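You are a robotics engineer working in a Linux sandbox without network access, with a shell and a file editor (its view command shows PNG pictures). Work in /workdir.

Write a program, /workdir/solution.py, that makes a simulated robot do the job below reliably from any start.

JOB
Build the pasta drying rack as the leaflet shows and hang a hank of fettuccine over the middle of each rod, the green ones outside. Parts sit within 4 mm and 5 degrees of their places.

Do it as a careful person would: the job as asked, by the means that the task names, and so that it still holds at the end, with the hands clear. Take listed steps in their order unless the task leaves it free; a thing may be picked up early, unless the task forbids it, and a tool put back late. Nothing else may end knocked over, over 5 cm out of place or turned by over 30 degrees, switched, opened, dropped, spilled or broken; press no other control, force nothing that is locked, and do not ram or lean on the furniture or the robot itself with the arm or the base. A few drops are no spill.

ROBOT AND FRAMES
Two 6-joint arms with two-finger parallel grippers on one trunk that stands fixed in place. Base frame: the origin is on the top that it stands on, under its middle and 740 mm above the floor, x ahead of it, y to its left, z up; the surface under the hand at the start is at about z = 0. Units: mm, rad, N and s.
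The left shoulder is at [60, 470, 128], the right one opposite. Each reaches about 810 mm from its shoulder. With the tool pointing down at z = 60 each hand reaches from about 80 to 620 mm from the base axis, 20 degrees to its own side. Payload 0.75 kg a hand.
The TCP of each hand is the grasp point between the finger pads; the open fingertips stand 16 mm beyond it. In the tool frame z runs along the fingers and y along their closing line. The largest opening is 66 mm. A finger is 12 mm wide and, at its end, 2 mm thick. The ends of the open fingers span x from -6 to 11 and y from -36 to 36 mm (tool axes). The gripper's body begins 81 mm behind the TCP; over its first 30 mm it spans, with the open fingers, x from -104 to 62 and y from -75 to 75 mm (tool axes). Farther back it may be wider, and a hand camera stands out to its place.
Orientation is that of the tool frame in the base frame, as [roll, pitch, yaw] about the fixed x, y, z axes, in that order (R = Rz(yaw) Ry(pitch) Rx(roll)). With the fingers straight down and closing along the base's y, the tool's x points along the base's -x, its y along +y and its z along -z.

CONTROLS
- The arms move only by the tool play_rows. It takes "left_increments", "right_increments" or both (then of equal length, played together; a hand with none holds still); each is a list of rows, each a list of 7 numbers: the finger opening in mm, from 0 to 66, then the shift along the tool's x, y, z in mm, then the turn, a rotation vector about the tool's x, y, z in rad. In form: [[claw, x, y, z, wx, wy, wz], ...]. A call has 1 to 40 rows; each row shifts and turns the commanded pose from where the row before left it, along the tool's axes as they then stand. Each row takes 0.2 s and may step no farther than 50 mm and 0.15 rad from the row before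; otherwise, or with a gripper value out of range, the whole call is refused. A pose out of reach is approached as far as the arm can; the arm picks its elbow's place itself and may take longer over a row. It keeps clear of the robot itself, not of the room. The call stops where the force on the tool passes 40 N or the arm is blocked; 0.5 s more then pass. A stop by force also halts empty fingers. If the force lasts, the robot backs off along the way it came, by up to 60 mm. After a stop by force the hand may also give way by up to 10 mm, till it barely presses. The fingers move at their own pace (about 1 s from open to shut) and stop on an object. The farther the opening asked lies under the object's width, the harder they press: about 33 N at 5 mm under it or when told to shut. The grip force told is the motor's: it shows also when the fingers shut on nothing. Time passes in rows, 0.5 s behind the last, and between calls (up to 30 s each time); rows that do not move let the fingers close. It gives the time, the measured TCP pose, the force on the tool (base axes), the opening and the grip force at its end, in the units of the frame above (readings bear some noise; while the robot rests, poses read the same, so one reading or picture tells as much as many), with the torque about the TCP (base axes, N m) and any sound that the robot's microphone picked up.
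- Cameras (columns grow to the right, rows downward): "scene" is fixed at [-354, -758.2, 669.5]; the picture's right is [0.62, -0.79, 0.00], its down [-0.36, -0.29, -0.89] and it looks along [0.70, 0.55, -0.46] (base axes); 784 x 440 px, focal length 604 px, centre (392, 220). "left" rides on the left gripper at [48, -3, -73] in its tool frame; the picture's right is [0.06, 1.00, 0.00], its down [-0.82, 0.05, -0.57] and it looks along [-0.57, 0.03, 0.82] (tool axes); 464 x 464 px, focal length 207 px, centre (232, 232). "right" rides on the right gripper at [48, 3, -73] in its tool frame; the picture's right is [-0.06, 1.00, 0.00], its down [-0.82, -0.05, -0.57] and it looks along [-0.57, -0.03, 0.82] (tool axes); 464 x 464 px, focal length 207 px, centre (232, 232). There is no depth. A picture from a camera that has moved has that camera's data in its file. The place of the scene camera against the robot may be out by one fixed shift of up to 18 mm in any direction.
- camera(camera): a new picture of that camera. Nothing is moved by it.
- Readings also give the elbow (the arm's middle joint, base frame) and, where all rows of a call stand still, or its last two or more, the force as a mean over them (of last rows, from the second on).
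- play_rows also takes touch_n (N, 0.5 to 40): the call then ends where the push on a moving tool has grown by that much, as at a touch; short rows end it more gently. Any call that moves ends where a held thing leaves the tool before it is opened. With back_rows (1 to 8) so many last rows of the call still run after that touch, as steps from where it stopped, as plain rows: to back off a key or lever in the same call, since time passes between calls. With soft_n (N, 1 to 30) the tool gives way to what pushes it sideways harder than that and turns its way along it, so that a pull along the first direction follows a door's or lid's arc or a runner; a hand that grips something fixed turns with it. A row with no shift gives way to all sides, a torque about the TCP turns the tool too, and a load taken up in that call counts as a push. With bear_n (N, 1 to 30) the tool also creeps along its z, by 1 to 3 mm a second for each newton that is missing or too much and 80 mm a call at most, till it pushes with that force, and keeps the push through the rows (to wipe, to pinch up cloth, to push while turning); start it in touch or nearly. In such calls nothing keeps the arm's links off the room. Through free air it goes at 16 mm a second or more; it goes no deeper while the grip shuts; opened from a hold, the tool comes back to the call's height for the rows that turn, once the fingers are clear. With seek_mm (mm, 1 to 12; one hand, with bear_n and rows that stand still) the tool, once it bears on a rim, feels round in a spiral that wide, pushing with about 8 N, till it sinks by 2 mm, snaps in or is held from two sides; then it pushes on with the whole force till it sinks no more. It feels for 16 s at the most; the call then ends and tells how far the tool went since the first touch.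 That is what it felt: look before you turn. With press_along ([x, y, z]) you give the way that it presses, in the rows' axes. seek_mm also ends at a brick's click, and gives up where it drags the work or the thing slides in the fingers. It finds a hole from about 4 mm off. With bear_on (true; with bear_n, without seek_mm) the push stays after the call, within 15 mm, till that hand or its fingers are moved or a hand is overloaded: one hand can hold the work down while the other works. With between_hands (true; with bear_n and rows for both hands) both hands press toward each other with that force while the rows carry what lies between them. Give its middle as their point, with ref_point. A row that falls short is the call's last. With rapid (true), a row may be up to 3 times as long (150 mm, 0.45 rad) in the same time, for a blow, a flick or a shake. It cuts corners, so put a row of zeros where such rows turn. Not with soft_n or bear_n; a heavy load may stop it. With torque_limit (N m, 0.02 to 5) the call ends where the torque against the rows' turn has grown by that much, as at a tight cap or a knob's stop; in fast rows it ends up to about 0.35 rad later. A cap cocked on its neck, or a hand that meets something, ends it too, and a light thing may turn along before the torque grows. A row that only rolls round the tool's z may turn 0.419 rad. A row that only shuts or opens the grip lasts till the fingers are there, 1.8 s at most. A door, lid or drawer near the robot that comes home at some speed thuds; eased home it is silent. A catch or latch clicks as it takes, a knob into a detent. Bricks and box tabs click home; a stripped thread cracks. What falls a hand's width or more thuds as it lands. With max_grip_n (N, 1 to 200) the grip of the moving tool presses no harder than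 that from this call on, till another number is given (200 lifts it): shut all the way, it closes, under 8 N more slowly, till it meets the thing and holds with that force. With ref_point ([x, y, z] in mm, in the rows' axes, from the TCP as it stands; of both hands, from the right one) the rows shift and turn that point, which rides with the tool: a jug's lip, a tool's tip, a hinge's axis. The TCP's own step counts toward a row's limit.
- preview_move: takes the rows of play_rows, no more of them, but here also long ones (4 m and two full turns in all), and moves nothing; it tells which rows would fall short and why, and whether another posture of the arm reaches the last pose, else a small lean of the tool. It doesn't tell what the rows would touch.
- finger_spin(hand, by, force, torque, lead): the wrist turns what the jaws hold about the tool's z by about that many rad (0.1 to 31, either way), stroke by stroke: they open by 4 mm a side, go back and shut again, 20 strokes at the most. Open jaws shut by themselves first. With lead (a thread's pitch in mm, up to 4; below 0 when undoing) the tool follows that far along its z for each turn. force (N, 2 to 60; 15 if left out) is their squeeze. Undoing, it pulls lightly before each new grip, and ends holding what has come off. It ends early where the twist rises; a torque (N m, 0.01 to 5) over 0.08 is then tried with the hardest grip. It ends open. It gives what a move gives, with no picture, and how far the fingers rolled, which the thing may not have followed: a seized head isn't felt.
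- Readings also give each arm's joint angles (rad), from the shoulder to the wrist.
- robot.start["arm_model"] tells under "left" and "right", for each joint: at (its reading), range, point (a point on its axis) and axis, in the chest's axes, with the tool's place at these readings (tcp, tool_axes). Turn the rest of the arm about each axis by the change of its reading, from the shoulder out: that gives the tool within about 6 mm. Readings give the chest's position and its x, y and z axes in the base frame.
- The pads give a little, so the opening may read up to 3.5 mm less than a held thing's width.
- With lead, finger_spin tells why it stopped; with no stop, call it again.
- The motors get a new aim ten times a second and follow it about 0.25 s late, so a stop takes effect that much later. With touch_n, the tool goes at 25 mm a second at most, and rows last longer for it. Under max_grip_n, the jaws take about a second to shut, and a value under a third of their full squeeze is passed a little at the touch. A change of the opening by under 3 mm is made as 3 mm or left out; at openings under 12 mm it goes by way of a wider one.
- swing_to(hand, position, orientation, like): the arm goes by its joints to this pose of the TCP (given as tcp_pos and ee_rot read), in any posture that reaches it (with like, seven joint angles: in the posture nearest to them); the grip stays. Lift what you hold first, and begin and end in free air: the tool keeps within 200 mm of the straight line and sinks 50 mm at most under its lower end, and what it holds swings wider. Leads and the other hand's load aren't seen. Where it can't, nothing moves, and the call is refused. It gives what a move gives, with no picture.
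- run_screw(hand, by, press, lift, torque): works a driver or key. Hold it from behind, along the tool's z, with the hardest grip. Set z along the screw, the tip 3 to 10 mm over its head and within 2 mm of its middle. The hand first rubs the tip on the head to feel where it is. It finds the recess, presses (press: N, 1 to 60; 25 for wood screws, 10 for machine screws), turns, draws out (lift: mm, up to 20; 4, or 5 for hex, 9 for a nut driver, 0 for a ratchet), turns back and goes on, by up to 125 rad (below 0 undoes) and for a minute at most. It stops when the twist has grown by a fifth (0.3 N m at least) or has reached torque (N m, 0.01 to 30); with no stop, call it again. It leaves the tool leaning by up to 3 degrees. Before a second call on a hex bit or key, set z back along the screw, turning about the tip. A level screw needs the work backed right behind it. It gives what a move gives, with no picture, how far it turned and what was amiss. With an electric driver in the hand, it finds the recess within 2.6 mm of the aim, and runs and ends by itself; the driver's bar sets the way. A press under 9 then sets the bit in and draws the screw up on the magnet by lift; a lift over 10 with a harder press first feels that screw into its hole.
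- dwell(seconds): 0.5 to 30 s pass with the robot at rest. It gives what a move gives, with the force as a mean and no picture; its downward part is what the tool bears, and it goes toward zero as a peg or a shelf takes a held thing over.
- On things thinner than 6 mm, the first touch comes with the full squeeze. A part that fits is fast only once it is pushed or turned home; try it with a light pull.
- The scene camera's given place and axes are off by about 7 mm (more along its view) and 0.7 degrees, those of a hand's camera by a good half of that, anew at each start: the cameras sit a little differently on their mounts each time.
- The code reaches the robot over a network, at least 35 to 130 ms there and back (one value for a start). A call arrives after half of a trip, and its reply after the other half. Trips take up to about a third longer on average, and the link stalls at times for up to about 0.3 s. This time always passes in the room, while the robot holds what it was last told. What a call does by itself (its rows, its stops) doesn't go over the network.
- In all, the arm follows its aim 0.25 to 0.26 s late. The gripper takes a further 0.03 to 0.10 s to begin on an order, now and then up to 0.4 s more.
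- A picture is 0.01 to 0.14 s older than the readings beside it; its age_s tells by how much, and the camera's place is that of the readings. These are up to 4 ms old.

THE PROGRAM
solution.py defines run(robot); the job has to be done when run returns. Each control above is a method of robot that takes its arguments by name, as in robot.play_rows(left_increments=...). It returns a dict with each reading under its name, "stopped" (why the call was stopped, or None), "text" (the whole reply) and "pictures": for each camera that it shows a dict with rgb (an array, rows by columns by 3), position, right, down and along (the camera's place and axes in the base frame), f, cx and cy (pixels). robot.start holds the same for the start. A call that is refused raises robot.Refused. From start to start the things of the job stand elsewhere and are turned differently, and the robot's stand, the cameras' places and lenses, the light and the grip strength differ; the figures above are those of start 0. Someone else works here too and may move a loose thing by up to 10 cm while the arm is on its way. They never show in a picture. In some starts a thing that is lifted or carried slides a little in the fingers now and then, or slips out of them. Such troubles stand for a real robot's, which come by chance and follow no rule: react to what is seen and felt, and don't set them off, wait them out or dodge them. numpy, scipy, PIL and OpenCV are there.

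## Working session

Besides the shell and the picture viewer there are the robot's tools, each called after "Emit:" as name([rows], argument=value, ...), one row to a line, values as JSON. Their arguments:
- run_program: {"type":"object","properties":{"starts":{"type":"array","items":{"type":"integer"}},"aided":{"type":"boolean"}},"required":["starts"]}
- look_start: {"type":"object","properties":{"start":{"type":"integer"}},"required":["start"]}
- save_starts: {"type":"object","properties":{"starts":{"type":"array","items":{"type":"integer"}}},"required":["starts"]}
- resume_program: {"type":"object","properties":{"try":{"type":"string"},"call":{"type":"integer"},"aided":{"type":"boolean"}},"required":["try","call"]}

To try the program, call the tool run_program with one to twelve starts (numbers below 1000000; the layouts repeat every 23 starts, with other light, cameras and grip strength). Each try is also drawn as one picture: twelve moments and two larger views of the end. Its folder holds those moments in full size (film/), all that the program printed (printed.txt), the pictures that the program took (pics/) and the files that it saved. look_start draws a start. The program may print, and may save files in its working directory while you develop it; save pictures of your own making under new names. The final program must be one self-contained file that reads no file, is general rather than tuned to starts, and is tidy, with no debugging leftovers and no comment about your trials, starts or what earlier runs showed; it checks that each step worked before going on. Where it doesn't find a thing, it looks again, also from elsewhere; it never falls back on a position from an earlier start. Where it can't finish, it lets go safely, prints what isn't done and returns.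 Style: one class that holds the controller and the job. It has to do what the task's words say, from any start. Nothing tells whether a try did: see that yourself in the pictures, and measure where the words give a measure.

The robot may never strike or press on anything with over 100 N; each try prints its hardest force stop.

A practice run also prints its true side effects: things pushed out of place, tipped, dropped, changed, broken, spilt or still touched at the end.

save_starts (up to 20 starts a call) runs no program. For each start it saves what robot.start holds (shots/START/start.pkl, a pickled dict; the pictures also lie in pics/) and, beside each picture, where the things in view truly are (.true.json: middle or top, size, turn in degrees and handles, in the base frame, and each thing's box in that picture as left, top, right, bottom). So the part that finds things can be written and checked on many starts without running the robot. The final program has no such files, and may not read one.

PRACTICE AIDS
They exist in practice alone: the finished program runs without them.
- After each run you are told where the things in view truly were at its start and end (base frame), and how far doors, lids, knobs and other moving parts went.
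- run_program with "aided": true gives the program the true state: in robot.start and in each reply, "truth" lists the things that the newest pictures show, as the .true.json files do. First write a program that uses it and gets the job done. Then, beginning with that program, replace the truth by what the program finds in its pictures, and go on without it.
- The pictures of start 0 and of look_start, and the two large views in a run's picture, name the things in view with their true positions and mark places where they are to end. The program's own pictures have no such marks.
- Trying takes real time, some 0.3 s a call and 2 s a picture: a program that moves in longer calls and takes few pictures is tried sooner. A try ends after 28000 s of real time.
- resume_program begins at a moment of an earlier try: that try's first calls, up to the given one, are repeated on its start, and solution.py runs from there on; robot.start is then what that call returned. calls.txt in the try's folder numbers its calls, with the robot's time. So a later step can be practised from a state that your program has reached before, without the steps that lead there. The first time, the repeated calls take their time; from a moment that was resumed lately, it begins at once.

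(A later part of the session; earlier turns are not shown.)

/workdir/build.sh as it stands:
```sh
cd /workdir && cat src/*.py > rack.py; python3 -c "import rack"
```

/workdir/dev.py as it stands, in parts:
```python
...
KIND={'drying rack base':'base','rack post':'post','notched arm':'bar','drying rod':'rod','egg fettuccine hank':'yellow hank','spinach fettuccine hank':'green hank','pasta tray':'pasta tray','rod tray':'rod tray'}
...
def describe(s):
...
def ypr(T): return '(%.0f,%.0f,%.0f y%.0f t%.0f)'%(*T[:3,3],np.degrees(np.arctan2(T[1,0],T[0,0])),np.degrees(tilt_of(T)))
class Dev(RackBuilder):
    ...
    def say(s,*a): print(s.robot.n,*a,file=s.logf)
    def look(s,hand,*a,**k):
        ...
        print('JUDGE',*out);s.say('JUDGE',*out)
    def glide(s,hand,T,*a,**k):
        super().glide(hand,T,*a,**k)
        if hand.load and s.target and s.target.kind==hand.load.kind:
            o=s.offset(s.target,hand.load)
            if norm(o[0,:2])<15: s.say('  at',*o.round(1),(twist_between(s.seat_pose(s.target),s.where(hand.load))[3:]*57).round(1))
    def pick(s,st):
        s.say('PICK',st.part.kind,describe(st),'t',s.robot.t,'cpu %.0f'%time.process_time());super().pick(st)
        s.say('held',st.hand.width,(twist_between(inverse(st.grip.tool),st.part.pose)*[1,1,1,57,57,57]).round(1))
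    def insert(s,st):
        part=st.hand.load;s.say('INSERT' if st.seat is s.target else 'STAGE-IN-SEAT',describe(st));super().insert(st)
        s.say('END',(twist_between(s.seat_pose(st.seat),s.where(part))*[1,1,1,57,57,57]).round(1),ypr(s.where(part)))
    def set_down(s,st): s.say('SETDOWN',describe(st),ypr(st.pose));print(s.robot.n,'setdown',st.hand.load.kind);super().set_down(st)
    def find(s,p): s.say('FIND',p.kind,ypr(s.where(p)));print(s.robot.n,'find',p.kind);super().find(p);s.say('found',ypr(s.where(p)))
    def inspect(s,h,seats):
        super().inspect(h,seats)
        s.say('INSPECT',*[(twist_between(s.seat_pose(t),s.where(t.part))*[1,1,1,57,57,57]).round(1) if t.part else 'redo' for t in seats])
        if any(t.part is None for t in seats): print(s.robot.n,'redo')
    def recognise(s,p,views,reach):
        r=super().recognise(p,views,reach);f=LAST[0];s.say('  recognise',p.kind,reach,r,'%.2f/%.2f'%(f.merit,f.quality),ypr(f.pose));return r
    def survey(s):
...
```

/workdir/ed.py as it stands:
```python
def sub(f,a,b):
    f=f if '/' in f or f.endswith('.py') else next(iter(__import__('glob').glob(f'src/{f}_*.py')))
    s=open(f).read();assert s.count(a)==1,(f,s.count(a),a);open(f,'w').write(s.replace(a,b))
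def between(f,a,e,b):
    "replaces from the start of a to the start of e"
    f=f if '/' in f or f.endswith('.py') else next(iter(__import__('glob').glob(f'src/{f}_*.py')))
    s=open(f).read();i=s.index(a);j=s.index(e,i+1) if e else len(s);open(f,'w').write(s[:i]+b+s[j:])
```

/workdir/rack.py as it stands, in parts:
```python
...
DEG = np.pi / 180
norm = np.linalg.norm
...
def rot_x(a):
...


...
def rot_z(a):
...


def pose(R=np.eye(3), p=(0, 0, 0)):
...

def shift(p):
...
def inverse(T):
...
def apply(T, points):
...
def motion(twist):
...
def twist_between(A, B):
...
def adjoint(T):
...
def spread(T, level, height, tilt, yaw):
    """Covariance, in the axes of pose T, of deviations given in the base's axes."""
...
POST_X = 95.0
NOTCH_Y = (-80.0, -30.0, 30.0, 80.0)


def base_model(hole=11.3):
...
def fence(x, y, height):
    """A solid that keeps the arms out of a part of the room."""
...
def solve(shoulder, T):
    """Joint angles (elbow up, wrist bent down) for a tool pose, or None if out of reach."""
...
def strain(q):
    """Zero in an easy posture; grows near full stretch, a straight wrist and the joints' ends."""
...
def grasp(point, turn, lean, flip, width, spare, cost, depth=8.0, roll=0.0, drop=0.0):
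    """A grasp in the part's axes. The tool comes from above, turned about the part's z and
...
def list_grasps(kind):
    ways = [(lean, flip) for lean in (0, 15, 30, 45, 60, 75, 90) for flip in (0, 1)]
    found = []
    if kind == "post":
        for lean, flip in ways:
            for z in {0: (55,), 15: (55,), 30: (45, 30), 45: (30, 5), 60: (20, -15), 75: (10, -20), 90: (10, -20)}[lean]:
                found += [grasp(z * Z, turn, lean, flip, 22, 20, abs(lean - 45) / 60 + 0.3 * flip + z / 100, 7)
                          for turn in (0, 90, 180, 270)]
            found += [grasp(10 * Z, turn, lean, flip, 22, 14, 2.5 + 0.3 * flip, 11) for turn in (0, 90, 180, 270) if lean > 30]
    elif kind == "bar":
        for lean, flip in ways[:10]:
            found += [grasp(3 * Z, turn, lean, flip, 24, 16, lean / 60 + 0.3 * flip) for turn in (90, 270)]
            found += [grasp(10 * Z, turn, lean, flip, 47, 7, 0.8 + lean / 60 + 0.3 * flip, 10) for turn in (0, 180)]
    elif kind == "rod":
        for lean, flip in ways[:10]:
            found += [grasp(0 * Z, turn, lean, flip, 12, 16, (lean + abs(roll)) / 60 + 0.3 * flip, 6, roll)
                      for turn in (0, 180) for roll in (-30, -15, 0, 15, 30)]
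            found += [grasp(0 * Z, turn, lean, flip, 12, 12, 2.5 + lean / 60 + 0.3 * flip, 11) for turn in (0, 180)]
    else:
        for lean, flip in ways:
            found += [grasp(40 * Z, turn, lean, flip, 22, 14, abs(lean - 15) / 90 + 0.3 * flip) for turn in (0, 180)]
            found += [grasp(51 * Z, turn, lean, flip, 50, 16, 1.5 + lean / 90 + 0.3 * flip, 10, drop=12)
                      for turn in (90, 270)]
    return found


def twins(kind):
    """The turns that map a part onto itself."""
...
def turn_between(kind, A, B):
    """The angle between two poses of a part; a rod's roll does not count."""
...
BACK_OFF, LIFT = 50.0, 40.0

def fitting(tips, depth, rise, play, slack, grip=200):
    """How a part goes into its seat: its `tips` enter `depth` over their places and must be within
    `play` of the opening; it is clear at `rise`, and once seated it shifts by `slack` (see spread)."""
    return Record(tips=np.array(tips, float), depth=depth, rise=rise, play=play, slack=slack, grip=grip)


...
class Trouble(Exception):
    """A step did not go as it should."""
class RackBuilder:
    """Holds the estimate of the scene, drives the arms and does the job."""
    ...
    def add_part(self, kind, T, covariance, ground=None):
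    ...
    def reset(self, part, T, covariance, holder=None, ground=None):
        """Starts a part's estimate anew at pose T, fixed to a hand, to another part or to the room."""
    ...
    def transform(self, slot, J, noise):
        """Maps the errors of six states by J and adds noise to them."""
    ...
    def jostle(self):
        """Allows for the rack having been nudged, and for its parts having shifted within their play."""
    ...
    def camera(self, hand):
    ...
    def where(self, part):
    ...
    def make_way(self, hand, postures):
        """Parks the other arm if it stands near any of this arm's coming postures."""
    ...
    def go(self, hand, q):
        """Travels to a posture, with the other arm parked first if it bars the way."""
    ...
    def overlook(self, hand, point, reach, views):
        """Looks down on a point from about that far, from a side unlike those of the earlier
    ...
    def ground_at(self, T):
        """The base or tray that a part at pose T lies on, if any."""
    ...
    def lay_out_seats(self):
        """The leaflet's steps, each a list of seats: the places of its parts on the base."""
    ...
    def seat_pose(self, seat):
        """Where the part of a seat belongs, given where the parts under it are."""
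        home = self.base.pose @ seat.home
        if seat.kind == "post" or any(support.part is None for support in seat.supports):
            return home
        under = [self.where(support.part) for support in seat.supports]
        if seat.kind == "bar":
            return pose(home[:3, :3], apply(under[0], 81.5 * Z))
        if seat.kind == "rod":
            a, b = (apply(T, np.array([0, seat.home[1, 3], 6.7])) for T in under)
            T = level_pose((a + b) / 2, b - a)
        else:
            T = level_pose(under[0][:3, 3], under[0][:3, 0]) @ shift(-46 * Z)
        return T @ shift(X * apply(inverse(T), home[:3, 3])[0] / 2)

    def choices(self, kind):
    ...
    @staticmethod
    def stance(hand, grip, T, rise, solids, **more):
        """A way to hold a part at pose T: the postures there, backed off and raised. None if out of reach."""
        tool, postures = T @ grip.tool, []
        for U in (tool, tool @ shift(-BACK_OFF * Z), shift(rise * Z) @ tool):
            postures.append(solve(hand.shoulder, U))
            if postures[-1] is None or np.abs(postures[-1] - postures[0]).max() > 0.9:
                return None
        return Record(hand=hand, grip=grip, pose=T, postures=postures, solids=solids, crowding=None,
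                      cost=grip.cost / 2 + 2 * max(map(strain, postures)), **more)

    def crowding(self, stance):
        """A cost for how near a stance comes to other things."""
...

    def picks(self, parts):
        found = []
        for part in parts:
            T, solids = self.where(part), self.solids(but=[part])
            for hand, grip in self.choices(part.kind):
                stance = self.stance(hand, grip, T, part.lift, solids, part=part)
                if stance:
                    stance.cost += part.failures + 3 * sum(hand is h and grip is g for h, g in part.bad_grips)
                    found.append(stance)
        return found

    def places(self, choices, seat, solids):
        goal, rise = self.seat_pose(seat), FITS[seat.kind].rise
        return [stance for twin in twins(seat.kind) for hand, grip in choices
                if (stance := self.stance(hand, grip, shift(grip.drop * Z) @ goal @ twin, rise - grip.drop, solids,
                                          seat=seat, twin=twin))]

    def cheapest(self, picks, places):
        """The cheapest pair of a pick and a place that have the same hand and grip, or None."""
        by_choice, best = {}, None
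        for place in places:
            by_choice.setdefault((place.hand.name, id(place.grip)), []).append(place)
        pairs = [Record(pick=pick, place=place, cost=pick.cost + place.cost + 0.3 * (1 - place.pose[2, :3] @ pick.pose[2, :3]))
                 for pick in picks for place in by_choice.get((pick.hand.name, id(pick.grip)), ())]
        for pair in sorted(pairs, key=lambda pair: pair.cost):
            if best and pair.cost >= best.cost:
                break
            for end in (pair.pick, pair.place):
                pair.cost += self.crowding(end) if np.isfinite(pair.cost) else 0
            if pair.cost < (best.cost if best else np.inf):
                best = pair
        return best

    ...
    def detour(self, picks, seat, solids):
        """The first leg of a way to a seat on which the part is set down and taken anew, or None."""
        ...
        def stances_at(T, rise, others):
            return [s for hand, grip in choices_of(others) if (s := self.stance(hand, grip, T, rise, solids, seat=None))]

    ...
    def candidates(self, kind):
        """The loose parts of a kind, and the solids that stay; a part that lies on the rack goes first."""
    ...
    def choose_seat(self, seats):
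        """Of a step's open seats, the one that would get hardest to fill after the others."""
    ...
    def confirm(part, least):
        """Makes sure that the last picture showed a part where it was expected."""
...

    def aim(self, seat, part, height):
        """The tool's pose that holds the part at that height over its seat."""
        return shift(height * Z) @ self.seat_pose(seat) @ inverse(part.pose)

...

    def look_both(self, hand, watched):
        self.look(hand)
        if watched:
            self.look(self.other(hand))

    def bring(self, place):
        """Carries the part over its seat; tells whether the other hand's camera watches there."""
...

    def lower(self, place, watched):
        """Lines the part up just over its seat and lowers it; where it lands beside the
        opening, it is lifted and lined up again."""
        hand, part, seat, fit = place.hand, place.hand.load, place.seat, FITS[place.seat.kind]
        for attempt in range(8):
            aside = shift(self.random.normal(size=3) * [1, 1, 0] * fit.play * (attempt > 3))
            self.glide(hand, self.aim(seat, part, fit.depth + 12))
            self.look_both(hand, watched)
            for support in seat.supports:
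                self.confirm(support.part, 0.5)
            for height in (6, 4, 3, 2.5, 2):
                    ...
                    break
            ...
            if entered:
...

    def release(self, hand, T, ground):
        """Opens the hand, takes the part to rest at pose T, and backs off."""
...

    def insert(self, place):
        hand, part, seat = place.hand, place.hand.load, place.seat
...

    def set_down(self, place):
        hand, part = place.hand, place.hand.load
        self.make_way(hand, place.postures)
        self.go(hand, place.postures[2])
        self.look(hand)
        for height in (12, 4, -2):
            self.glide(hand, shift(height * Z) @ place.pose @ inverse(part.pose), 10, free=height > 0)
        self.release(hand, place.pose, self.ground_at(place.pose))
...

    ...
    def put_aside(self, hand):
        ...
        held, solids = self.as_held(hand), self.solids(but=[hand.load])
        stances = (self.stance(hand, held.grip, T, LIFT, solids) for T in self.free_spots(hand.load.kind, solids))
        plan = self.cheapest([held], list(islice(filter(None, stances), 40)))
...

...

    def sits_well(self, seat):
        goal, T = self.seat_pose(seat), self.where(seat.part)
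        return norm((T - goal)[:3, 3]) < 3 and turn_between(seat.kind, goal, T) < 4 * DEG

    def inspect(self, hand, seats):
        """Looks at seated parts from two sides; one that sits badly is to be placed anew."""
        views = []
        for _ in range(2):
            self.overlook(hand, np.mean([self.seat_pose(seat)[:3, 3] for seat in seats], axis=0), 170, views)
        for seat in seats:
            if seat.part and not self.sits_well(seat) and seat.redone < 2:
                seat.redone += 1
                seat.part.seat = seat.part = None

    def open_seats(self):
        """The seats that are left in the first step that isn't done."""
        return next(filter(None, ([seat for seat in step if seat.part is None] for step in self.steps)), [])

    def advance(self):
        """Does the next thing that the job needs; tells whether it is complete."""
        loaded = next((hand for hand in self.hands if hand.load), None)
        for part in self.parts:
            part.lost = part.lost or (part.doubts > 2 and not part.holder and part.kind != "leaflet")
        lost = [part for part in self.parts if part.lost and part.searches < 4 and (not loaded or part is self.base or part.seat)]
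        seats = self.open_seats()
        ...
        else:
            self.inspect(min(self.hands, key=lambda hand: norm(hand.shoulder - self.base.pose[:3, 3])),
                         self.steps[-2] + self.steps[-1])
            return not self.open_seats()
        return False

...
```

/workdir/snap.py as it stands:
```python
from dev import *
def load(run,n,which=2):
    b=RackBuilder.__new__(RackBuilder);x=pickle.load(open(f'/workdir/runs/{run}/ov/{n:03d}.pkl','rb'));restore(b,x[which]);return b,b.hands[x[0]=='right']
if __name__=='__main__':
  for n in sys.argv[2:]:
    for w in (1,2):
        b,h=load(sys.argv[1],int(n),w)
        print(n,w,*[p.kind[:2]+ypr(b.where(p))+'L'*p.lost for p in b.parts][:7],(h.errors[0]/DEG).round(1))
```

```bash
cd /workdir && awk '$1>=33 && $1<=135' runs/024_start25/log.txt | cut -c1-120 | grep -v SURVEY | sed 's/  */ /g' | head -110
```

```text
33 look l ro95/23 pa92/45 ro74/26 ba93/90 ba94/78 po85/31 gr83/12 ye82/29
33 PICK post l w22 l60 c0.1+0.0 at [427. 262. 101.] t 79.6 cpu 18
35 look l ba100/37 ro100/23 ro95/22 ro89/31 ro95/44 ro95/50 po90/102
37 look l ba98/33 ro87/18 ro91/17 ro94/24 ro88/34 ro96/38 po92/119
43 look l ba96/31 ro100/17 ro94/17 ro83/22 ro93/23 ro93/26 po*95/116
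43 held 21.0 [-0.7 0.2 0.9 -0.5 -0.2 -0.1]
43 INSERT l w22 l60 c0.5+0.0 at [ 405. -163. 101.]
45 look l ba100/20 le98/40 pa90/33 ba95/173 ba96/105 po*97/116 gr85/43 gr89/30 ye88/42
47 look r ba94/163 pa100/39 ba93/191 po*93/118 po81/17
48 at [ 1.4 0.3 32.3] [-0. -0.2 0.1]
49 look l ba100/37 le100/42 pa92/28 ba94/161 ba93/104 po*95/117 gr86/32 gr90/24 ye94/31
50 look r ba96/162 pa100/38 ba93/191 po*91/124 po82/20
51 at [-0. -0. 25.1] [-0.1 -0.2 0.2]
52 at [-0.2 0. 23.5] [-0. -0. 0.1]
53 at [ 0.5 -1. 18.7] [-0.1 -0.4 0. ]
54 look l ba89/48 le88/49 pa68/33 ba95/155 ba96/97 po*93/116 gr79/27 gr89/20 ye98/27
55 look r ba96/147 pa100/38 ba94/190 po*93/122 po88/13
56 at [-0.4 0. 29.9] [-0.3 0.3 -0.3]
57 look l ba100/37 le98/43 pa98/35 ba95/166 ba93/99 po*94/116 gr88/31 gr95/24 ye97/31
58 look r ba96/162 pa100/38 ba93/190 po*93/124 po84/20
59 at [-0.1 -0.4 26.3] [0. 0. 0.1]
60 at [-0.4 -0.2 25.5] [ 0.1 0. -0. ]
61 at [-0.3 -1.8 18.2] [-0.5 -0.7 0.4]
62 look l ba89/49 le92/48 pa94/33 ba94/154 ba94/98 po*89/115 gr81/28 gr84/20 ye96/27
63 look r ba96/147 pa100/38 ba93/189 po*91/121 po91/14
64 at [-0.4 -0.4 28.5] [-0.2 0.3 0. ]
65 look l ba100/38 le94/47 pa98/36 ba94/162 ba94/99 po*96/115 gr82/30 gr95/24 ye94/30
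66 look r ba95/157 pa100/38 ba93/189 po*91/126 po88/20
67 at [-1.3 1.3 22.7] [-0.2 0.3 -0.1]
68 at [ 0.5 -0.3 29.3] [-0.2 0.1 0.1]
69 at [ 1.1 0.2 23.3] [ 0.1 -0. 0.2]
70 at [ 0.9 -0. 23.1] [ 0.1 -0.1 0.1]
71 at [ 0.1 0.3 20.7] [ 0.2 -0. 0.2]
72 at [ 0.2 -2. 19.1] [ 0. -0.6 0.1]
73 look l ba96/48 le92/48 pa81/33 ba94/154 ba95/97 po*92/116 gr80/28 gr90/20 ye94/27
74 look r ba98/144 pa100/38 ba93/192 po*90/121 po96/13
75 at [-0.3 -0.6 31.2] [-0.2 0.1 0. ]
76 look l ba100/38 le95/47 pa98/28 ba94/168 ba95/101 po*94/116 gr83/32 gr88/24 ye98/31
77 look r ba95/159 pa100/38 ba93/190 po*94/125 po87/20
78 at [-0.3 -0.8 27.8] [ 0.1 -0.2 -0.2]
79 at [ 0.1 -0.1 24.9] [-0.1 -0.2 -0.3]
80 at [ 0.2 -1.6 18.6] [-0.3 -0.8 0.2]
81 look l ba93/49 le90/48 pa84/33 ba95/154 ba93/96 po*92/115 gr73/28 gr93/21 ye94/27
82 look r ba93/145 pa100/38 ba92/192 po*89/116 po95/13
83 at [-0.2 0.5 28.8] [-0.2 0.4 0.2]
84 look l ba100/36 le93/49 pa99/35 ba95/164 ba94/100 po*98/117 gr87/31 gr97/24 ye93/31
85 look r ba95/157 pa100/38 ba92/192 po*91/125 po87/20
86 at [-1.4 0.6 25. ] [-0.1 0. -0.2]
87 at [-0.2 0.8 25. ] [ 0.1 -0.1 -0. ]
88 at [-0. 0.1 18.2] [-0.2 -0.6 0.2]
89 look l ba99/44 le92/51 pa94/32 ba94/156 ba93/94 po*97/117 gr78/28 gr90/20 ye91/27
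90 look r ba97/148 pa100/38 ba92/191 po*91/116 po93/13
91 at [-0.7 0.3 30.2] [-0.2 0.2 -0.1]
92 look l ba100/37 le95/46 pa98/34 ba94/168 ba95/99 po*95/117 gr87/32 gr92/24 ye97/31
93 look r ba96/159 pa100/38 ba92/192 po*93/123 po88/20
94 at [ 2.1 -0.5 32.9] [ 0.3 -0.5 -0.2]
95 at [ 1.4 1.9 22.8] [ 0.1 -0.3 0.2]
96 at [ 1.9 0.9 21.4] [0.2 0.1 0.4]
97 at [-0.8 -0.1 23.1] [-0.1 0.1 -0.1]
98 at [ 0. 0.2 22.2] [-0.1 0.1 -0.1]
99 at [ 2.3 -2.1 20.1] [-0.2 -0.7 0.5]
100 look l ba98/47 le93/52 pa97/31 ba95/156 ba95/100 po*96/118 gr79/28 gr85/21 ye94/27
101 look r ba97/146 pa100/38 ba91/192 po*90/119 po88/14
102 at [ 0.6 -0.2 27.6] [-0. 0.4 -0. ]
103 look l ba98/37 le92/48 pa99/36 ba95/163 ba96/99 po*96/118 gr81/29 gr98/21 ye95/28
104 look r ba95/155 pa100/38 ba92/193 po*88/126 po88/19
105 at [-0.2 -2.5 29.7] [ 0.3 -0.3 -0.5]
106 at [ 2.9 1.1 23.3] [ 0.1 -0.1 -0.1]
107 at [ 1. 0.4 20.9] [ 0.1 -0. 0.1]
108 at [-0.2 -0.6 22.2] [-0.3 0.3 0.2]
109 at [-0.3 -1.2 22.8] [0.1 0.1 0. ]
110 at [ 0.2 -2.4 19.7] [-0.3 -0.6 0.2]
111 look l ba95/45 le93/47 pa100/33 ba96/154 ba96/97 po*95/118 gr85/28 gr92/20 ye93/27
112 look r ba96/144 pa100/38 ba92/193 po*91/119 po86/14
113 at [-1.1 0.8 30.6] [-0.2 0.5 -0.1]
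114 look l ba100/37 le93/48 pa98/37 ba94/171 ba95/99 po*94/117 gr79/31 gr90/23 ye94/31
115 look r ba94/159 pa100/38 ba92/194 po*90/123 po87/20
116 at [ 0.7 -2.2 30.5] [ 0.3 -0.4 -0. ]
117 at [-1.1 0.1 23.1] [ 0.1 -0. -0.1]
118 at [ 0.2 -1.2 18.6] [-0.4 -0.7 0.7]
119 look l ba95/49 le93/52 pa78/34 ba95/154 ba93/97 po*94/117 gr86/28 gr89/20 ye91/27
120 look r ba97/145 pa100/38 ba93/194 po*92/119 po92/13
120 TROUBLE the post does not go into its place
123 INSERT l w22 l60 c0.5+0.0 at [ 405. -161. 101.]
125 look l ba100/18 le99/40 pa100/26 ba95/178 ba95/104 po*98/116 gr84/43 gr92/29 ye90/42
127 look r ba94/166 pa100/39 ba94/175 po*93/122 po86/20
128 at [-1.2 -0.8 33.1] [ 0.1 -0.2 -0.2]
129 look l ba100/37 le94/47 pa99/31 ba93/169 ba95/100 po*98/116 gr84/31 gr97/24 ye94/31
130 look r ba95/165 pa63/39 ba94/171 po*93/125 po88/21
131 at [ 0.1 -0.2 25.2] [-0.2 -0.1 0.1]
132 at [ 0.5 0.2 23.6] [-0.1 -0.1 0.1]
133 at [ 0.5 0.5 22.9] [-0.2 0. 0.1]
134 at [ 0.4 1.3 20. ] [-0. 0.3 0.2]
135 at [ 0.6 0.1 22.6] [-0.2 0.1 0.3]
```

```bash
cd /workdir && cat > summ.py <<'E'
import sys,re,glob
for f in sorted(glob.glob(f'runs/{sys.argv[1]}_*/log.txt'),key=lambda f:int(re.findall(r'start(\d+)',f)[0])):
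    out=[];cur=None
    for l in open(f):
        w=l.split()
        if len(w)<2: continue
        if w[1]=='PICK': kind=w[2][:2];n=0
        elif w[1] in('INSERT','STAGE-IN-SEAT'): cur=f"{kind}:{w[2]}{w[3]}{w[4]}";n0=int(w[0]);n=0;hs=[]
        elif w[1]=='look' and cur: hs.append(w[2])
        elif w[1]=='END' and cur:
            e=[float(x) for x in re.findall(r'-?[\d.]+',l.split('[')[1].split(']')[0])]
            out.append(f"{cur}/{int(w[0])-n0}c/{sum(x*x for x in e[:3])**.5:.0f}"+(f"({e[0]:.0f})" if abs(e[0])>2.5 else ''));cur=None
        elif w[1]=='TROUBLE': out.append('T!');cur=None
        elif w[1]=='SETDOWN': out.append('down')
        elif w[1]=='FIND': out.append('find')
    s=' '.join(out);s=re.sub(r'(T! find ){3,}','T!find... ',s)
    print(re.findall(r'start(\d+)',f)[0],s)
E
python3 summ.py 024; python3 - <<'E'
import cv2,numpy as np
from snap import *
L=[]
for n in (50,55,63,74,49,54,62,73):
    b,h=load('024_start25',n);im=cv2.imread(f'/workdir/runs/024_start25/ov/{n:03d}.jpg')
    p=apply(inverse(b.camera(h)),b.seat_pose(b.target)[:3,3]-77*Z);u=((p[:2]/p[2]*207+232)*2).astype(int)
    im=cv2.copyMakeBorder(im,100,100,100,100,0);L.append(cv2.resize(im[u[1]+10:u[1]+190,u[0]+10:u[0]+190],(380,380),interpolation=cv2.INTER_CUBIC))
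cv2.imwrite('/workdir/v/a.jpg',np.vstack([np.hstack(L[:4]),np.hstack(L[4:])]))
E
```

```text
23 po:rw22l61/47c/1 po:lw22l45/49c/1 ba:rw24l1/20c/1 ba:rw47l30/18c/1 ro:lw12l60/14c/1 ro:lw12l60/13c/2 ro:lw12l45/13c/1 ro:lw12l30/13c/1 ye:rw22l26/16c/2 ye:rw50l30/16c/2 gr:rw22l13/16c/1 gr:rw50l45f/17c/1 ye:rw22l29/16c/5(5)
24 po:lw22l44/32c/1 po:lw22l30/40c/1 ba:rw24l30f/18c/1 down ba:rw24l30/18c/1 ro:lw12l30/20c/3 ro:lw12l30/13c/1 ro:lw12l15/14c/1 ro:lw12l15/14c/2 ye:rw50l30/17c/2 ye:rw50l31/16c/1 gr:rw50l46/16c/2 gr:rw22l16/16c/5(-3)
25 T! po:lw22l60/87c/1 po:lw22l45/29c/0 ba:rw47l30/19c/1 ba:rw47l15/19c/1 ro:lw12l61/21c/2 ro:lw12l41/14c/3(-3) ro:lw12l33f/14c/2 ro:lw12l29f/14c/1 ye:rw22l28/17c/3 ye:rw22l29/16c/2 gr:rw22l15/17c/3(3) gr:rw22l11/16c/2 gr:rw22l45/16c/1
26 T! po:rw22l47/38c/1 po:lw22l45/40c/1 ba:rw47l16/18c/1 ba:rw47l15/20c/0 ro:lw12l60/14c/1 ro:lw12l60/13c/2 ro:lw12l45f/13c/1 ro:lw12l30/13c/1 ye:rw50l15/17c/2 ye:rw22l14/16c/1 gr:rw50l30/16c/1 gr:rw22l2f/16c/3
27 find po:lw22l46/21c/1 po:lw22l46/35c/1 ba:rw47l30/19c/2 ba:rw47l15/18c/1 ro:lw12l33/15c/2 ro:lw12l22/14c/2 ro:lw12l15/14c/2 ro:lw12l21f/14c/2 ye:rw22l12/17c/1 down ye:rw22l15/16c/3(3) T! find down down gr:lw22l30/16c/1 gr:rw22l13/16c/2 gr:lw22l29/16c/1
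28 po:rw22l76/61c/1 po:lw22l45/35c/1 ba:rw24l15/18c/1 ba:rw47l30/21c/1 ro:lw12l30f/15c/1 ro:lw12l30/14c/1 ro:lw12l15/13c/1 ro:lw12l15/14c/3 ye:rw22l27/17c/1 ye:rw50l45f/17c/8(8) T!find... T! findTraceback (most recent call last):
  File "<stdin>", line 7, in <module>
cv2.error: OpenCV(4.12.0) /io/opencv/modules/imgproc/src/resize.cpp:4208: error: (-215:Assertion failed) !ssize.empty() in function 'resize'
```

View /workdir/v/a.jpg

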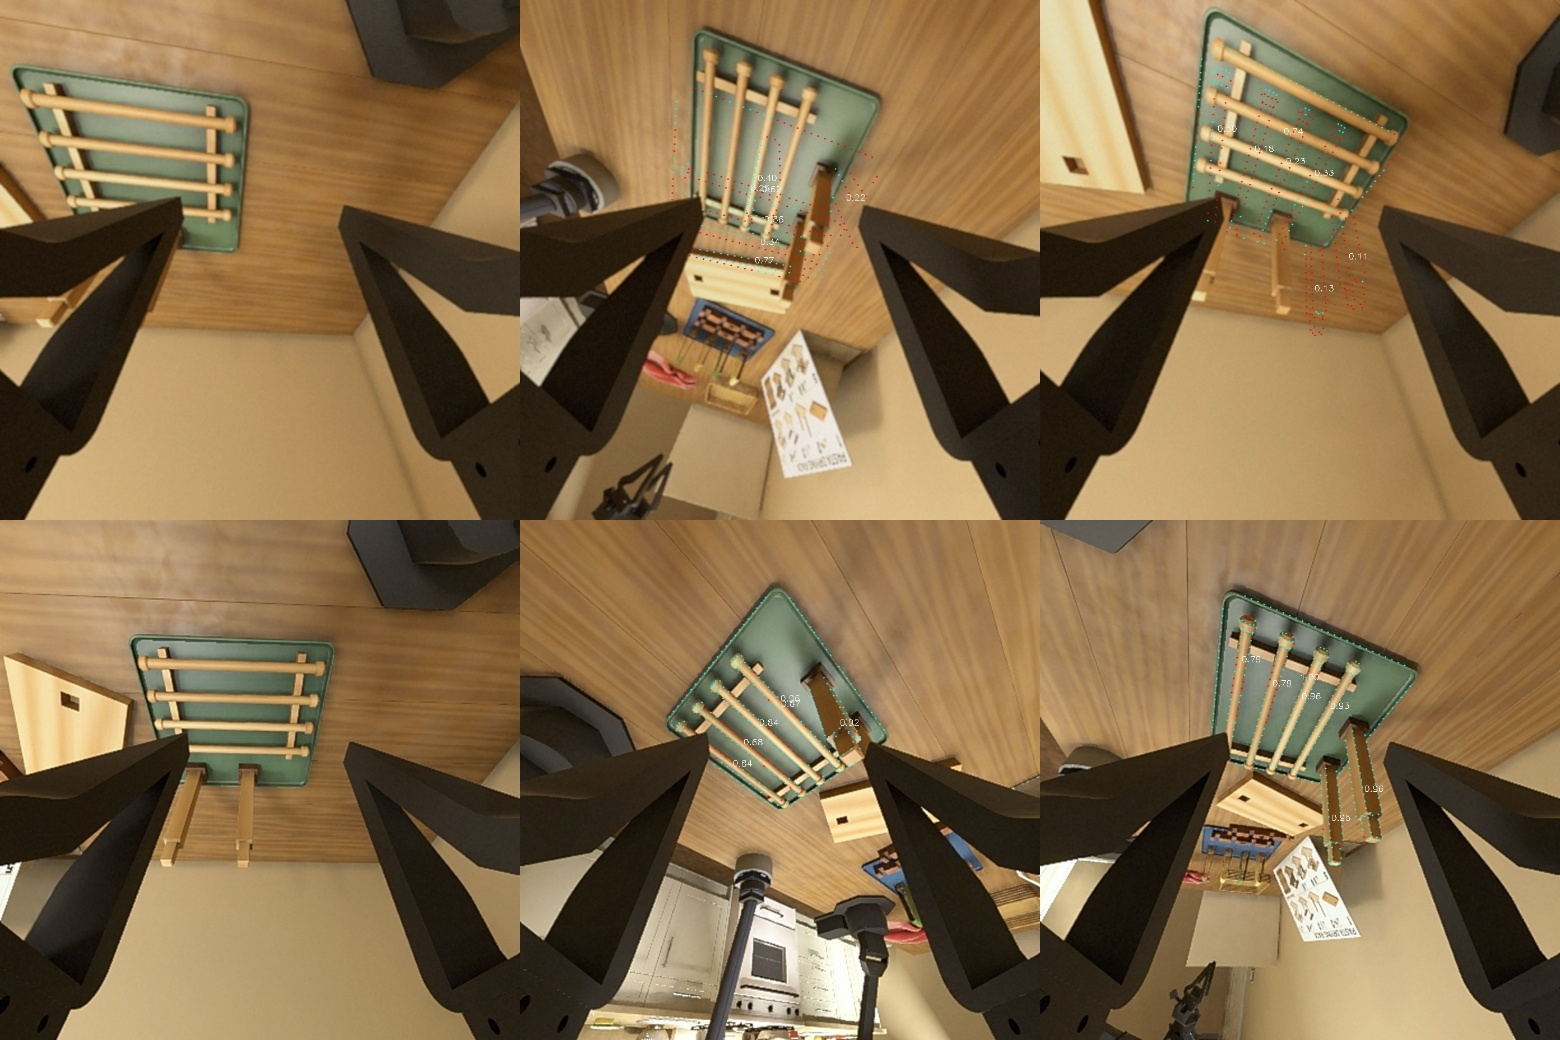

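```bash
cd /workdir && cat > crop.py <<'E'
import cv2,numpy as np
from snap import *
def crops(run,ns,point,half=45,size=380,cols=4):
    L=[]
    for n in ns:
        b,h=load(run,n);im=cv2.imread(f'/workdir/runs/{run}/ov/{n:03d}.jpg')
        p=apply(inverse(b.camera(h)),point(b));u=(p[:2]/p[2]*207+232)*2
        L.append(cv2.resize(cv2.getRectSubPix(im,(4*half,4*half),(float(u[0]),float(u[1]))),(size,size),interpolation=cv2.INTER_CUBIC))
        cv2.putText(L[-1],f'{n} {u.round()}',(3,15),0,.5,(0,0,255),1)
    while len(L)%cols: L.append(0*L[0])
    cv2.imwrite('/workdir/v/a.jpg',np.vstack([np.hstack(L[i:i+cols]) for i in range(0,len(L),cols)]))
E
python3 - <<'E'
from crop import *
crops('024_start25',(50,55,63,74,49,54,62,73),lambda b:b.seat_pose(b.target)[:3,3]-77*Z)
E
```

```text
(no output)
```

View /workdir/v/a.jpg

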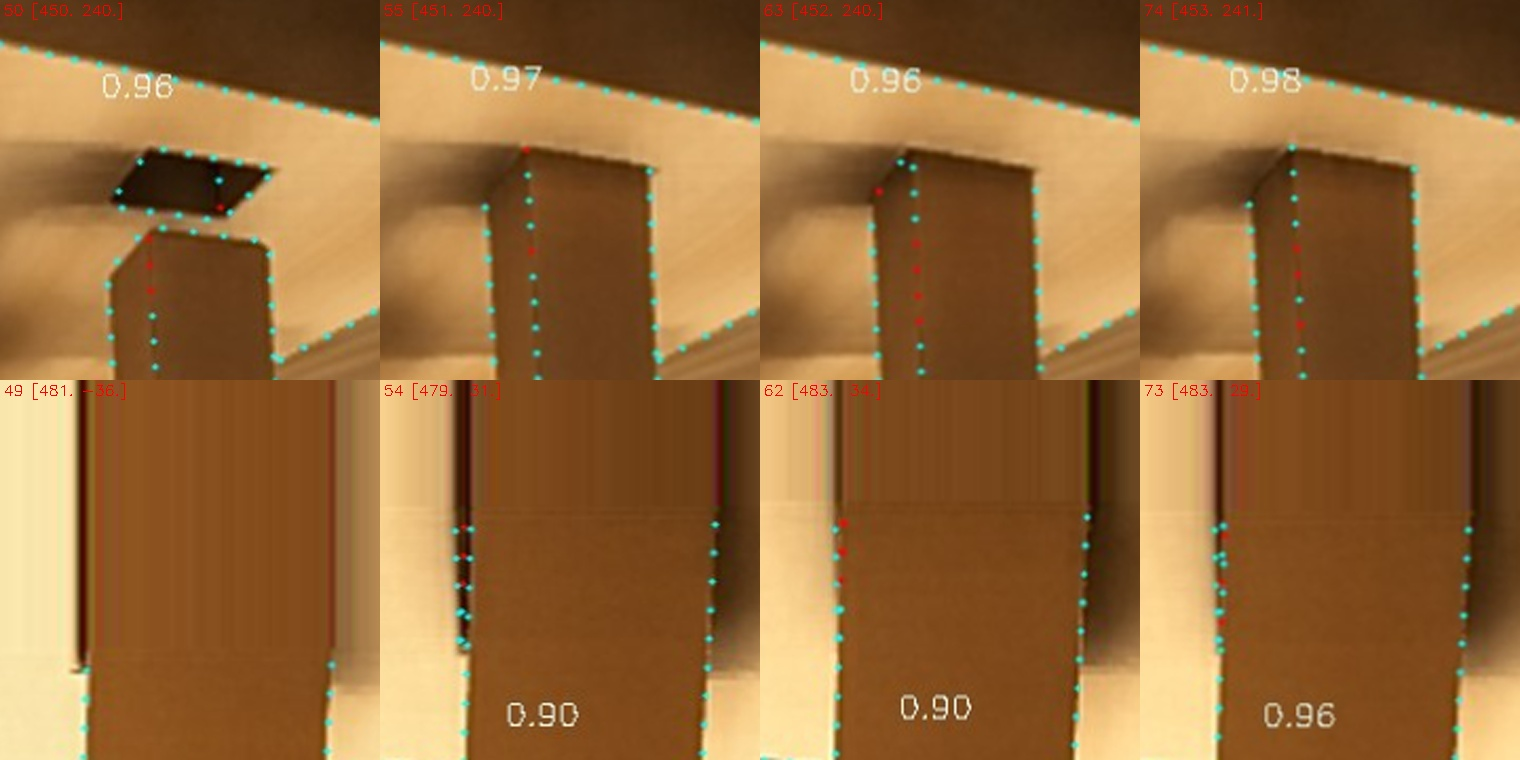

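```bash
cd /workdir && cat > e4.py <<'E'
from ed import *
between('b','def fitting(',None,'''def fitting(tips, depth, rise, play, end, slack, grip=200, swings=((0, 0),)):
    """How a part goes into its seat. It is clear of it at height `rise`; its `tips` enter at `depth`,
    if within `play` of the opening; it is let go at height `end`, and then shifts by `slack` (see
    spread). A hank may come in swung about its rod, by so many degrees at first and at last."""
    return Record(tips=np.array(tips, float), depth=depth, rise=rise, play=play, end=end, slack=slack, grip=grip,
                  swings=np.array(swings) * DEG)


HANK_SWINGS = [(0, 0)] + [(s * first, s * last) for s in (1, -1) for first, last in ((18, 0), (35, 0), (35, 10))]
HANK_FIT = fitting([-55 * Z], 108, 120, 3.0, 1.5, (2.0, 1.5, 1.5, 2), 5, HANK_SWINGS)
FITS = {"post": fitting([-97 * Z], 20, 48, 0.5, -2.5, (0.3, 0.3, 0.9, 1)),
        "bar": fitting([-13 * Z], 28, 52, 0.8, -2.5, (2.2, 0.6, 1.2, 1.8)),
        "rod": fitting([95 * X, -95 * X], 12, 36, 1.6, 0, (2.0, 1.5, 1, 1)),
        "yellow hank": HANK_FIT, "green hank": HANK_FIT}


def over(kind, seated, height, swing):
    """A part's pose on its way in, at that height over its seated pose."""
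    angle = np.interp(height, (5, FITS[kind].rise), swing[::-1])
    return seated @ pose(rot_x(angle), HANK_ARCH * Z) @ shift((height - HANK_ARCH) * Z)
''')
sub('a','NOTCH_Y = (-80.0, -30.0, 30.0, 80.0)\n','NOTCH_Y = (-80.0, -30.0, 30.0, 80.0)\nHANK_ARCH = 46.0\n')
sub('f','shift(-46 * Z)','shift(-HANK_ARCH * Z)')
sub('b','''grasp(51 * Z, turn, lean, flip, 50, 16, 1.5 + lean / 90 + 0.3 * flip, 10, drop=12)''','''grasp(51 * Z, turn, lean, flip, 50, 16, 5 + lean / 90 + 0.3 * flip, 10, drop=9.5)''')
sub('f','''    def stance(hand, grip, T, rise, solids, **more):
        """A way to hold a part at pose T: the postures there, backed off and raised. None if out of reach."""
        tool, postures = T @ grip.tool, []
        for U in (tool, tool @ shift(-BACK_OFF * Z), shift(rise * Z) @ tool):''','''    def stance(hand, grip, T, raised, solids, cost=0.0, **more):
        """A way to hold a part at pose T: the postures there, backed off and raised. None if out of reach."""
        tool, postures = T @ grip.tool, []
        for U in (tool, tool @ shift(-BACK_OFF * Z), raised @ grip.tool):''')
sub('f','cost=grip.cost / 2 + 2','cost=cost + grip.cost / 2 + 2')
between('f','    def picks(','    def cheapest(','''    def picks(self, parts):
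        found = []
        for part in parts:
            T, solids = self.where(part), self.solids(but=[part])
            for hand, grip in self.choices(part.kind):
                cost = part.failures + 3 * sum(hand is h and grip is g for h, g in part.bad_grips)
                found.append(self.stance(hand, grip, T, shift(part.lift * Z) @ T, solids, cost, part=part))
        return list(filter(None, found))

    def places(self, choices, seat, solids):
        goal, fit, found = self.seat_pose(seat), FITS[seat.kind], []
        for twin, swing in product(twins(seat.kind), fit.swings):
            raised, cost = over(seat.kind, goal, fit.rise, swing) @ twin, np.abs(swing) @ [1.5, 12]
            ends = {drop: over(seat.kind, goal, drop, swing) @ twin for drop in {grip.drop for _, grip in choices}}
            found += [self.stance(hand, grip, ends[grip.drop], raised, solids, cost, seat=seat, twin=twin, swing=swing)
                      for hand, grip in choices]
        return list(filter(None, found))

''')
sub('f','self.stance(hand, grip, T, rise, solids, seat=None)','self.stance(hand, grip, T, shift(rise * Z) @ T, solids, seat=None)')
sub('g','self.stance(hand, held.grip, T, LIFT, solids)','self.stance(hand, held.grip, T, shift(LIFT * Z) @ T, solids)')
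between('g','    def aim(self','    def look_both','''    def aim(self, place, height):
        """The pose of a part on its way into its seat."""
        return over(place.seat.kind, self.seat_pose(place.seat), height, place.swing)

    def carry(self, hand, T, pace=14.0, free=True):
        """Glides with the load to pose T; gives how far its tips are then from there, in the axes of T."""
        self.glide(hand, T @ inverse(hand.load.pose), pace, free)
        tips = FITS[hand.load.kind].tips
        return apply(inverse(T) @ self.where(hand.load), tips) - tips

''')
between('g','    def lower(self','    def release(','''    def hover(self, place, T, watched):
        self.carry(place.hand, T)
        self.look_both(place.hand, watched)
        for support in place.seat.supports:
            self.confirm(support.part, 0.5)

    def enter_straight(self, place, watched, attempt):
        """Lines the part up just over its seat and lowers it; tells whether it has entered."""
        hand, fit = place.hand, FITS[place.seat.kind]
        aside = shift(self.random.normal(size=3) * [1, 1, 0] * fit.play * (attempt > 2))
        self.hover(place, self.aim(place, fit.depth + 12), watched)
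        for height in (6, 4, 3, 2.5, 2):
            miss = self.carry(hand, aside @ self.aim(place, fit.depth + height))
            if norm(miss[:, :2], axis=1).max() < fit.play and height < 5:
                break
        return self.carry(hand, aside @ self.aim(place, fit.depth - 7), 6, free=False)[:, 2].max() < 3.3

    def enter_tilted(self, place, watched, attempt):
        """A post fits too tightly to be aimed in. So it is tilted, set down with its low corner inside
        the hole, slid into the hole's corner and stood upright. Tells whether it has entered."""
        hand, fit = place.hand, FITS["post"]

        def tilted(way, angle, aside, height):
            foot = self.aim(place, fit.depth + height) @ shift(fit.tips[0] + aside * way)
            return foot @ motion(np.r_[0 * Z, np.cross(Z, way) * angle * DEG]) @ shift(-fit.tips[0])

        def effort(way):
            q = solve(hand.shoulder, tilted(way, 7, 0, 10) @ inverse(hand.load.pose))
            return np.inf if q is None else strain(q) + 0.3 * attempt * self.random.random()

        way = min((rot_z(turn * DEG)[:, 0] for turn in (45, 135, 225, 315)), key=effort)
        self.hover(place, tilted(way, 7, -3.5, 12), watched)
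        for height in (7, 6, 5):
            if norm(self.carry(hand, tilted(way, 7, -3.5, height))[0, :2]) < 1.2:
                break
        for step in ((7, -3.5, -3), (7, 5, -4), (3, 4, -7)):
            self.carry(hand, tilted(way, *step), 6, free=False)
        return self.carry(hand, tilted(way, 0, 1.5, -9), 6, free=False)[0, 2] < 4.5

    def ease_home(self, place, start, watched):
        """Lowers a part that has entered its seat, centring a loose-fitting one by sight;
        tells whether it has come all the way."""
        hand, fit = place.hand, FITS[place.seat.kind]
        end = place.grip.drop + fit.end
        for height in np.linspace(start, end + 4, int(start / 30) + 2)[1:]:
            self.carry(hand, self.aim(place, height), free=False)
        if fit.play > 1:
            self.look(hand)
            for height in (3.5, 3, 2.5, 2):
                if abs(self.carry(hand, self.aim(place, end + height))[0, 0]) < 0.6:
                    break
        self.carry(hand, self.aim(place, end), 8, free=False)
        self.jostle()
        self.look_both(hand, watched)
        above = apply(self.where(hand.load), fit.tips) - apply(self.aim(place, max(end, 0)), fit.tips)
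        return above[:, 2].max() < 3

    def lower(self, place, watched):
        """Lowers the part into its seat; where it lands beside the opening, it is lifted and lined up again."""
        enter = self.enter_tilted if place.seat.kind == "post" else self.enter_straight
        for attempt in range(6):
            if enter(place, watched, attempt) and self.ease_home(place, FITS[place.seat.kind].depth - 7, watched):
                return
            self.jostle()
        raise Trouble(f"the {place.seat.kind} does not go into its place")

''')
between('g','    def insert(self','    def set_down(','''    def leave_seated(self, hand, seat, watched):
        part = hand.load
        self.release(hand, self.seat_pose(seat), self.base)
        part.lift = FITS[part.kind].rise
        if seat is self.target:
            part.seat, seat.part = seat, part
        self.jostle()
        self.look_both(hand, watched)
        self.confirm(part, 0.5)

    def insert(self, place):
        part = place.hand.load
        part.pose = part.pose @ inverse(place.twin)
        self.transform(part.slot, adjoint(place.twin), 0)
        watched = self.bring(place)
        self.lower(place, watched)
        self.leave_seated(place.hand, place.seat, watched)

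    def adjust(self, seat):
        """Grips a hank that hangs off the middle and slides it there, if a hand can reach it."""
        seat.part.lift = 4
        stance = min(self.picks([seat.part]), key=lambda stance: stance.cost + self.crowding(stance), default=None)
        if stance and np.isfinite(stance.crowding):
            self.target = seat
            self.pick(stance)
            self.ease_home(Record(hand=stance.hand, grip=stance.grip, seat=seat, swing=np.zeros(2)), 6, False)
            self.leave_seated(stance.hand, seat, False)

''')
sub('g','''            self.glide(hand, shift(height * Z) @ place.pose @ inverse(part.pose), 10, free=height > 0)''','''            self.carry(hand, shift(height * Z) @ place.pose, 10, free=height > 0)''')
sub('g','''        hand, part = place.hand, place.hand.load
        self.make_way(hand, place.postures)
        self.go(hand, place.postures[2])
        self.look(hand)
        for height''','''        hand = place.hand
        self.make_way(hand, place.postures)
        self.go(hand, place.postures[2])
        self.look(hand)
        for height''')
between('g','    def sits_well','    def open_seats','''    def sits_well(self, seat):
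        """Whether a part is near its place, as seen from the base and from the parts under it."""
        goal, home, T = self.seat_pose(seat), self.base.pose @ seat.home, self.where(seat.part)
        error = apply(inverse(goal), T[:3, 3])
        if FITS[seat.kind].play > 1:
            error[0] = abs(error[0]) + abs(apply(inverse(goal), home[:3, 3])[0])
        return norm(error) < (2.4 if seat.kind == "rod" else 3) and turn_between(seat.kind, goal, T) < 4 * DEG

    def inspect(self, hand, seats):
        """Looks at seated parts from two sides, and has one that sits badly put right; tells whether there was one."""
        views = []
        for _ in range(2):
            self.overlook(hand, np.mean([self.seat_pose(seat)[:3, 3] for seat in seats], axis=0), 170, views)
        for seat in seats:
            if not self.sits_well(seat) and seat.redone < 3:
                seat.redone += 1
                if seat.kind.endswith("hank"):
                    self.adjust(seat)
                else:
                    seat.part.seat = seat.part = None
                return True
        return False

''')
sub('g','''            self.inspect(min(self.hands, key=lambda hand: norm(hand.shoulder - self.base.pose[:3, 3])),
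                         self.steps[-2] + self.steps[-1])
            return not self.open_seats()''','''            nearest = min(self.hands, key=lambda hand: norm(hand.shoulder - self.base.pose[:3, 3]))
            return not self.inspect(nearest, self.steps[-2] + self.steps[-1])''')
between('dev.py','    def glide(','    def pick(','''    def carry(s,hand,T,*a,**k):
        m=super().carry(hand,T,*a,**k);D=inverse(s.seat_pose(s.target))@s.where(hand.load);tips=FITS[hand.load.kind].tips
        s.say('  at',*(apply(D,tips)-tips).round(1),'miss',m.mean(0).round(1),'F',np.round(s.robot.last[hand.name+'_ft_force']));return m
    def adjust(s,seat): s.say('ADJUST',(twist_between(s.seat_pose(seat),s.where(seat.part))*[1,1,1,57,57,57]).round(1));print(s.robot.n,'adjust');super().adjust(seat)
''')
between('dev.py','    def insert(','    def set_down','''    def insert(s,st): s.say('INSERT' if st.seat is s.target else 'STAGE-IN-SEAT',describe(st),'swing',(st.swing/DEG).round());super().insert(st)
    def leave_seated(s,h,seat,w):
        part=h.load;super().leave_seated(h,seat,w)
        s.say('END',(twist_between(s.seat_pose(seat),s.where(part))*[1,1,1,57,57,57]).round(1),ypr(s.where(part)))
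''')
sub('dev.py','''        super().inspect(h,seats)
''','''        r=super().inspect(h,seats)
''')
sub('dev.py',"print(s.robot.n,'redo')\n","print(s.robot.n,'redo')\n        return r\n")
E
python3 e4.py && sh build.sh && cat > plan0.py <<'E'
import sys,pickle,time,json
from dev import *
class Fake:
    class Refused(Exception): pass
    def __init__(s,n): s.start=pickle.load(open(f'shots/{n}/start.pkl','rb'))
def world(n):
    b=RackBuilder(Fake(n));T={}
    for c in ['scene','left','right']:
        for t in json.load(open(f'shots/{n}/pics/000_{c}.true.json'))['things']: T[(t['name'],tuple(t['centre']))]=t
    for k,t in sorted(T.items()):
        U=pose(rot_z(t['yaw']*DEG)@rot_x(t['tilt']*DEG*(-1 if np.sin(t['yaw']*DEG)<0 else 1)),t['centre'])
        if t['name'] in KIND: b.add_part(KIND[t['name']],U,spread(U,1,1,1,1))
        elif t['name']=='leaflet': b.add_part('leaflet',U@shift((0,-18,0))@pose(rot_x(-30*DEG)),np.eye(6))
    b.base=next(p for p in b.parts if p.kind=='base');b.floor=0;b.fences=[fence((700,900),(-900,900),900)];b.lay_out_seats()
    return b
def short(p):
    s=p.place;U=s.pose@s.grip.tool
    return f"{s.hand.name[0]}{p.cost:.0f}w{s.grip.width}"+(f"s{abs(s.swing[0])/DEG:.0f}/{abs(s.swing[1])/DEG:.0f}" if s.seat and s.swing.any() else '')
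if __name__=='__main__':
  for n in map(int,sys.argv[1:]):
    b=world(n);t=time.time();out=[]
    while seats:=b.open_seats():
        try: seat=b.choose_seat(seats)
        except Trouble: out.append('missing');break
        for leg in range(4):
            parts,solids=b.candidates(seat.kind);picks=b.picks(parts)
            plan=b.cheapest(picks,b.places(b.choices(seat.kind),seat,solids))
            if plan: break
            d=b.detour(picks,seat,solids)
            if not d: break
            out.append('via '+short(d)+('S' if d.place.seat else ''));b.reset(d.pick.part,b.seat_pose(d.place.seat) if d.place.seat else d.place.pose,np.eye(6),ground=b.ground_at(d.place.pose))
            if d.place.seat: d.pick.part.lift=FITS[seat.kind].rise
        part=plan.pick.part if plan else parts[0];out.append(short(plan) if plan else 'NONE')
        b.reset(part,b.seat_pose(seat),np.eye(6),ground=b.base);part.seat=seat;seat.part=part
    print(n,' | '.join(out),'%.0fs'%(time.time()-t),flush=True)
E
(python3 plan0.py $(seq 0 11) > o1.txt 2>&1 &  python3 plan0.py $(seq 12 22) > o2.txt 2>&1; wait); cat o1.txt o2.txt | sed 's/w12//g;s/ | / /g'
```

```text
0 r0w22 l0w22 r2w47 r2w24 l1 l1 l1 l1 r1w22s18/0 r1w22s18/0 r8w22s35/10 r1w22s18/0 11s
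1 l0w22 l1w22 r2w24 via r4w47 r3w24 l1 l0 l0 l2 r4w22s35/10 r1w22s18/0 r10w50s18/0 r1w22s18/0 14s
2 l1w22 l0w22 r3w47 r1w47 l1 l1 l2 l2 r0w22 r1w22s18/0 r1w22s18/0 r3w22s18/0 10s
3 r1w22 l0w22 r1w47 r2w47 l1 l1 l1 l0 r1w22s18/0 r1w22s18/0 r6w22s35/10 r1w22s18/0 10s
4 l0w22 l0w22 r1w47 r2w47 l1 l1 l1 l1 r0w22 via r11w50 r0w22 r1w22 r6w22s35/10 12s
5 r1w22 l0w22 r2w24 r3w47 l1 l0 l0 l0 r1w22s18/0 r3w22s18/0 r1w22s18/0 r8w22s35/10 11s
6 l1w22 via l3w22 r0w22 r1w47 r2w24 l1 l1 l0 l0 r1w22s18/0 via r13w50 r1w22 r6w22s35/10 r1w22 14s
7 r0w22 l0w22 r1w47 r1w47 l1 r2 r4 l0 r0w22 r0w22 r1w22 r1w22s18/0 9s
8 r0w22 l0w22 r1w47 r1w47 l1 r3 l1 NONE r1w22s18/0 r0w22 r1w22s18/0 r1w22s18/0 15s
9 l0w22 l0w22 r3w24 via r3w47 r2w24 l1 l1 l1 l1 r4w22s35/10 r1w22s18/0 r12w50s18/0 r2w22s18/0 11s
10 l1w22 l0w22 r2w24 r1w47 l1 l1 l0 l0 r1w22s18/0 r1w22s18/0 r1w22s18/0 r6w22s35/10 10s
11 l0w22 l0w22 r2w47 r2w24 l1 l0 l0 l0 r3w22s35/10 r1w22s18/0 r1w22s18/0 r11w50s18/0 10s
12 l0w22 l1w22 r2w24 r1w47 l1 l1 l1 l1 r0w22 r2w22s18/0 r1w22 r6w22s35/10 11s
13 l0w22 l0w22 r2w24 r3w24 l1 l1 l1 l0 r3w22s35/10 via r11w50 r1w22s18/0 r1w22s18/0 r11w50s18/0 12s
14 l1w22 l1w22 r1w47 r2w47 l1 l1 l1 l2 r0w22 r0w22 r1w22s18/0 r1w22 9s
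15 l0w22 l0w22 r1w47 r1w47 l1 l1 l1 l1 r0w22 r0w22 r3w22 r1w22s18/0 9s
16 l1w22 l1w22 r4w24 r1w47 l1 l1 l2 l2 r1w22s18/0 r1w22s18/0 r1w22s18/0 r3w22s18/0 9s
17 l0w22 l0w22 r2w24 via r2w47 l1w47 l1 l1 l2 l2 r2w22s18/0 r1w22s18/0 r10w50s18/0 r1w22s18/0 12s
18 r1w22 l0w22 r2w24 r2w47 l2 l1 l1 l1 r1w22s18/0 r1w22s18/0 r6w22s35/10 r1w22s18/0 9s
19 r0w22 via l2w22 r0w22 r1w47 r1w47 l1 l2 l2 l2 r0w22 r0w22 r1w22 r1w22s18/0 11s
20 r0w22 r1w22 r1w47 r1w47 l1 r1 r3 l0 r0w22 r0w22 r1w22 r2w22s18/0 8s
21 l1w22 l0w22 r1w47 r2w47 l1 l1 l0 l0 r1w22s18/0 r1w22s18/0 r1w22 r2w22s18/0 10s
22 l1w22 l0w22 r2w47 r1w47 l1 l1 l0 l0 r1w22s18/0 r1w22s18/0 r1w22s18/0 r6w22s35/10 10s
```

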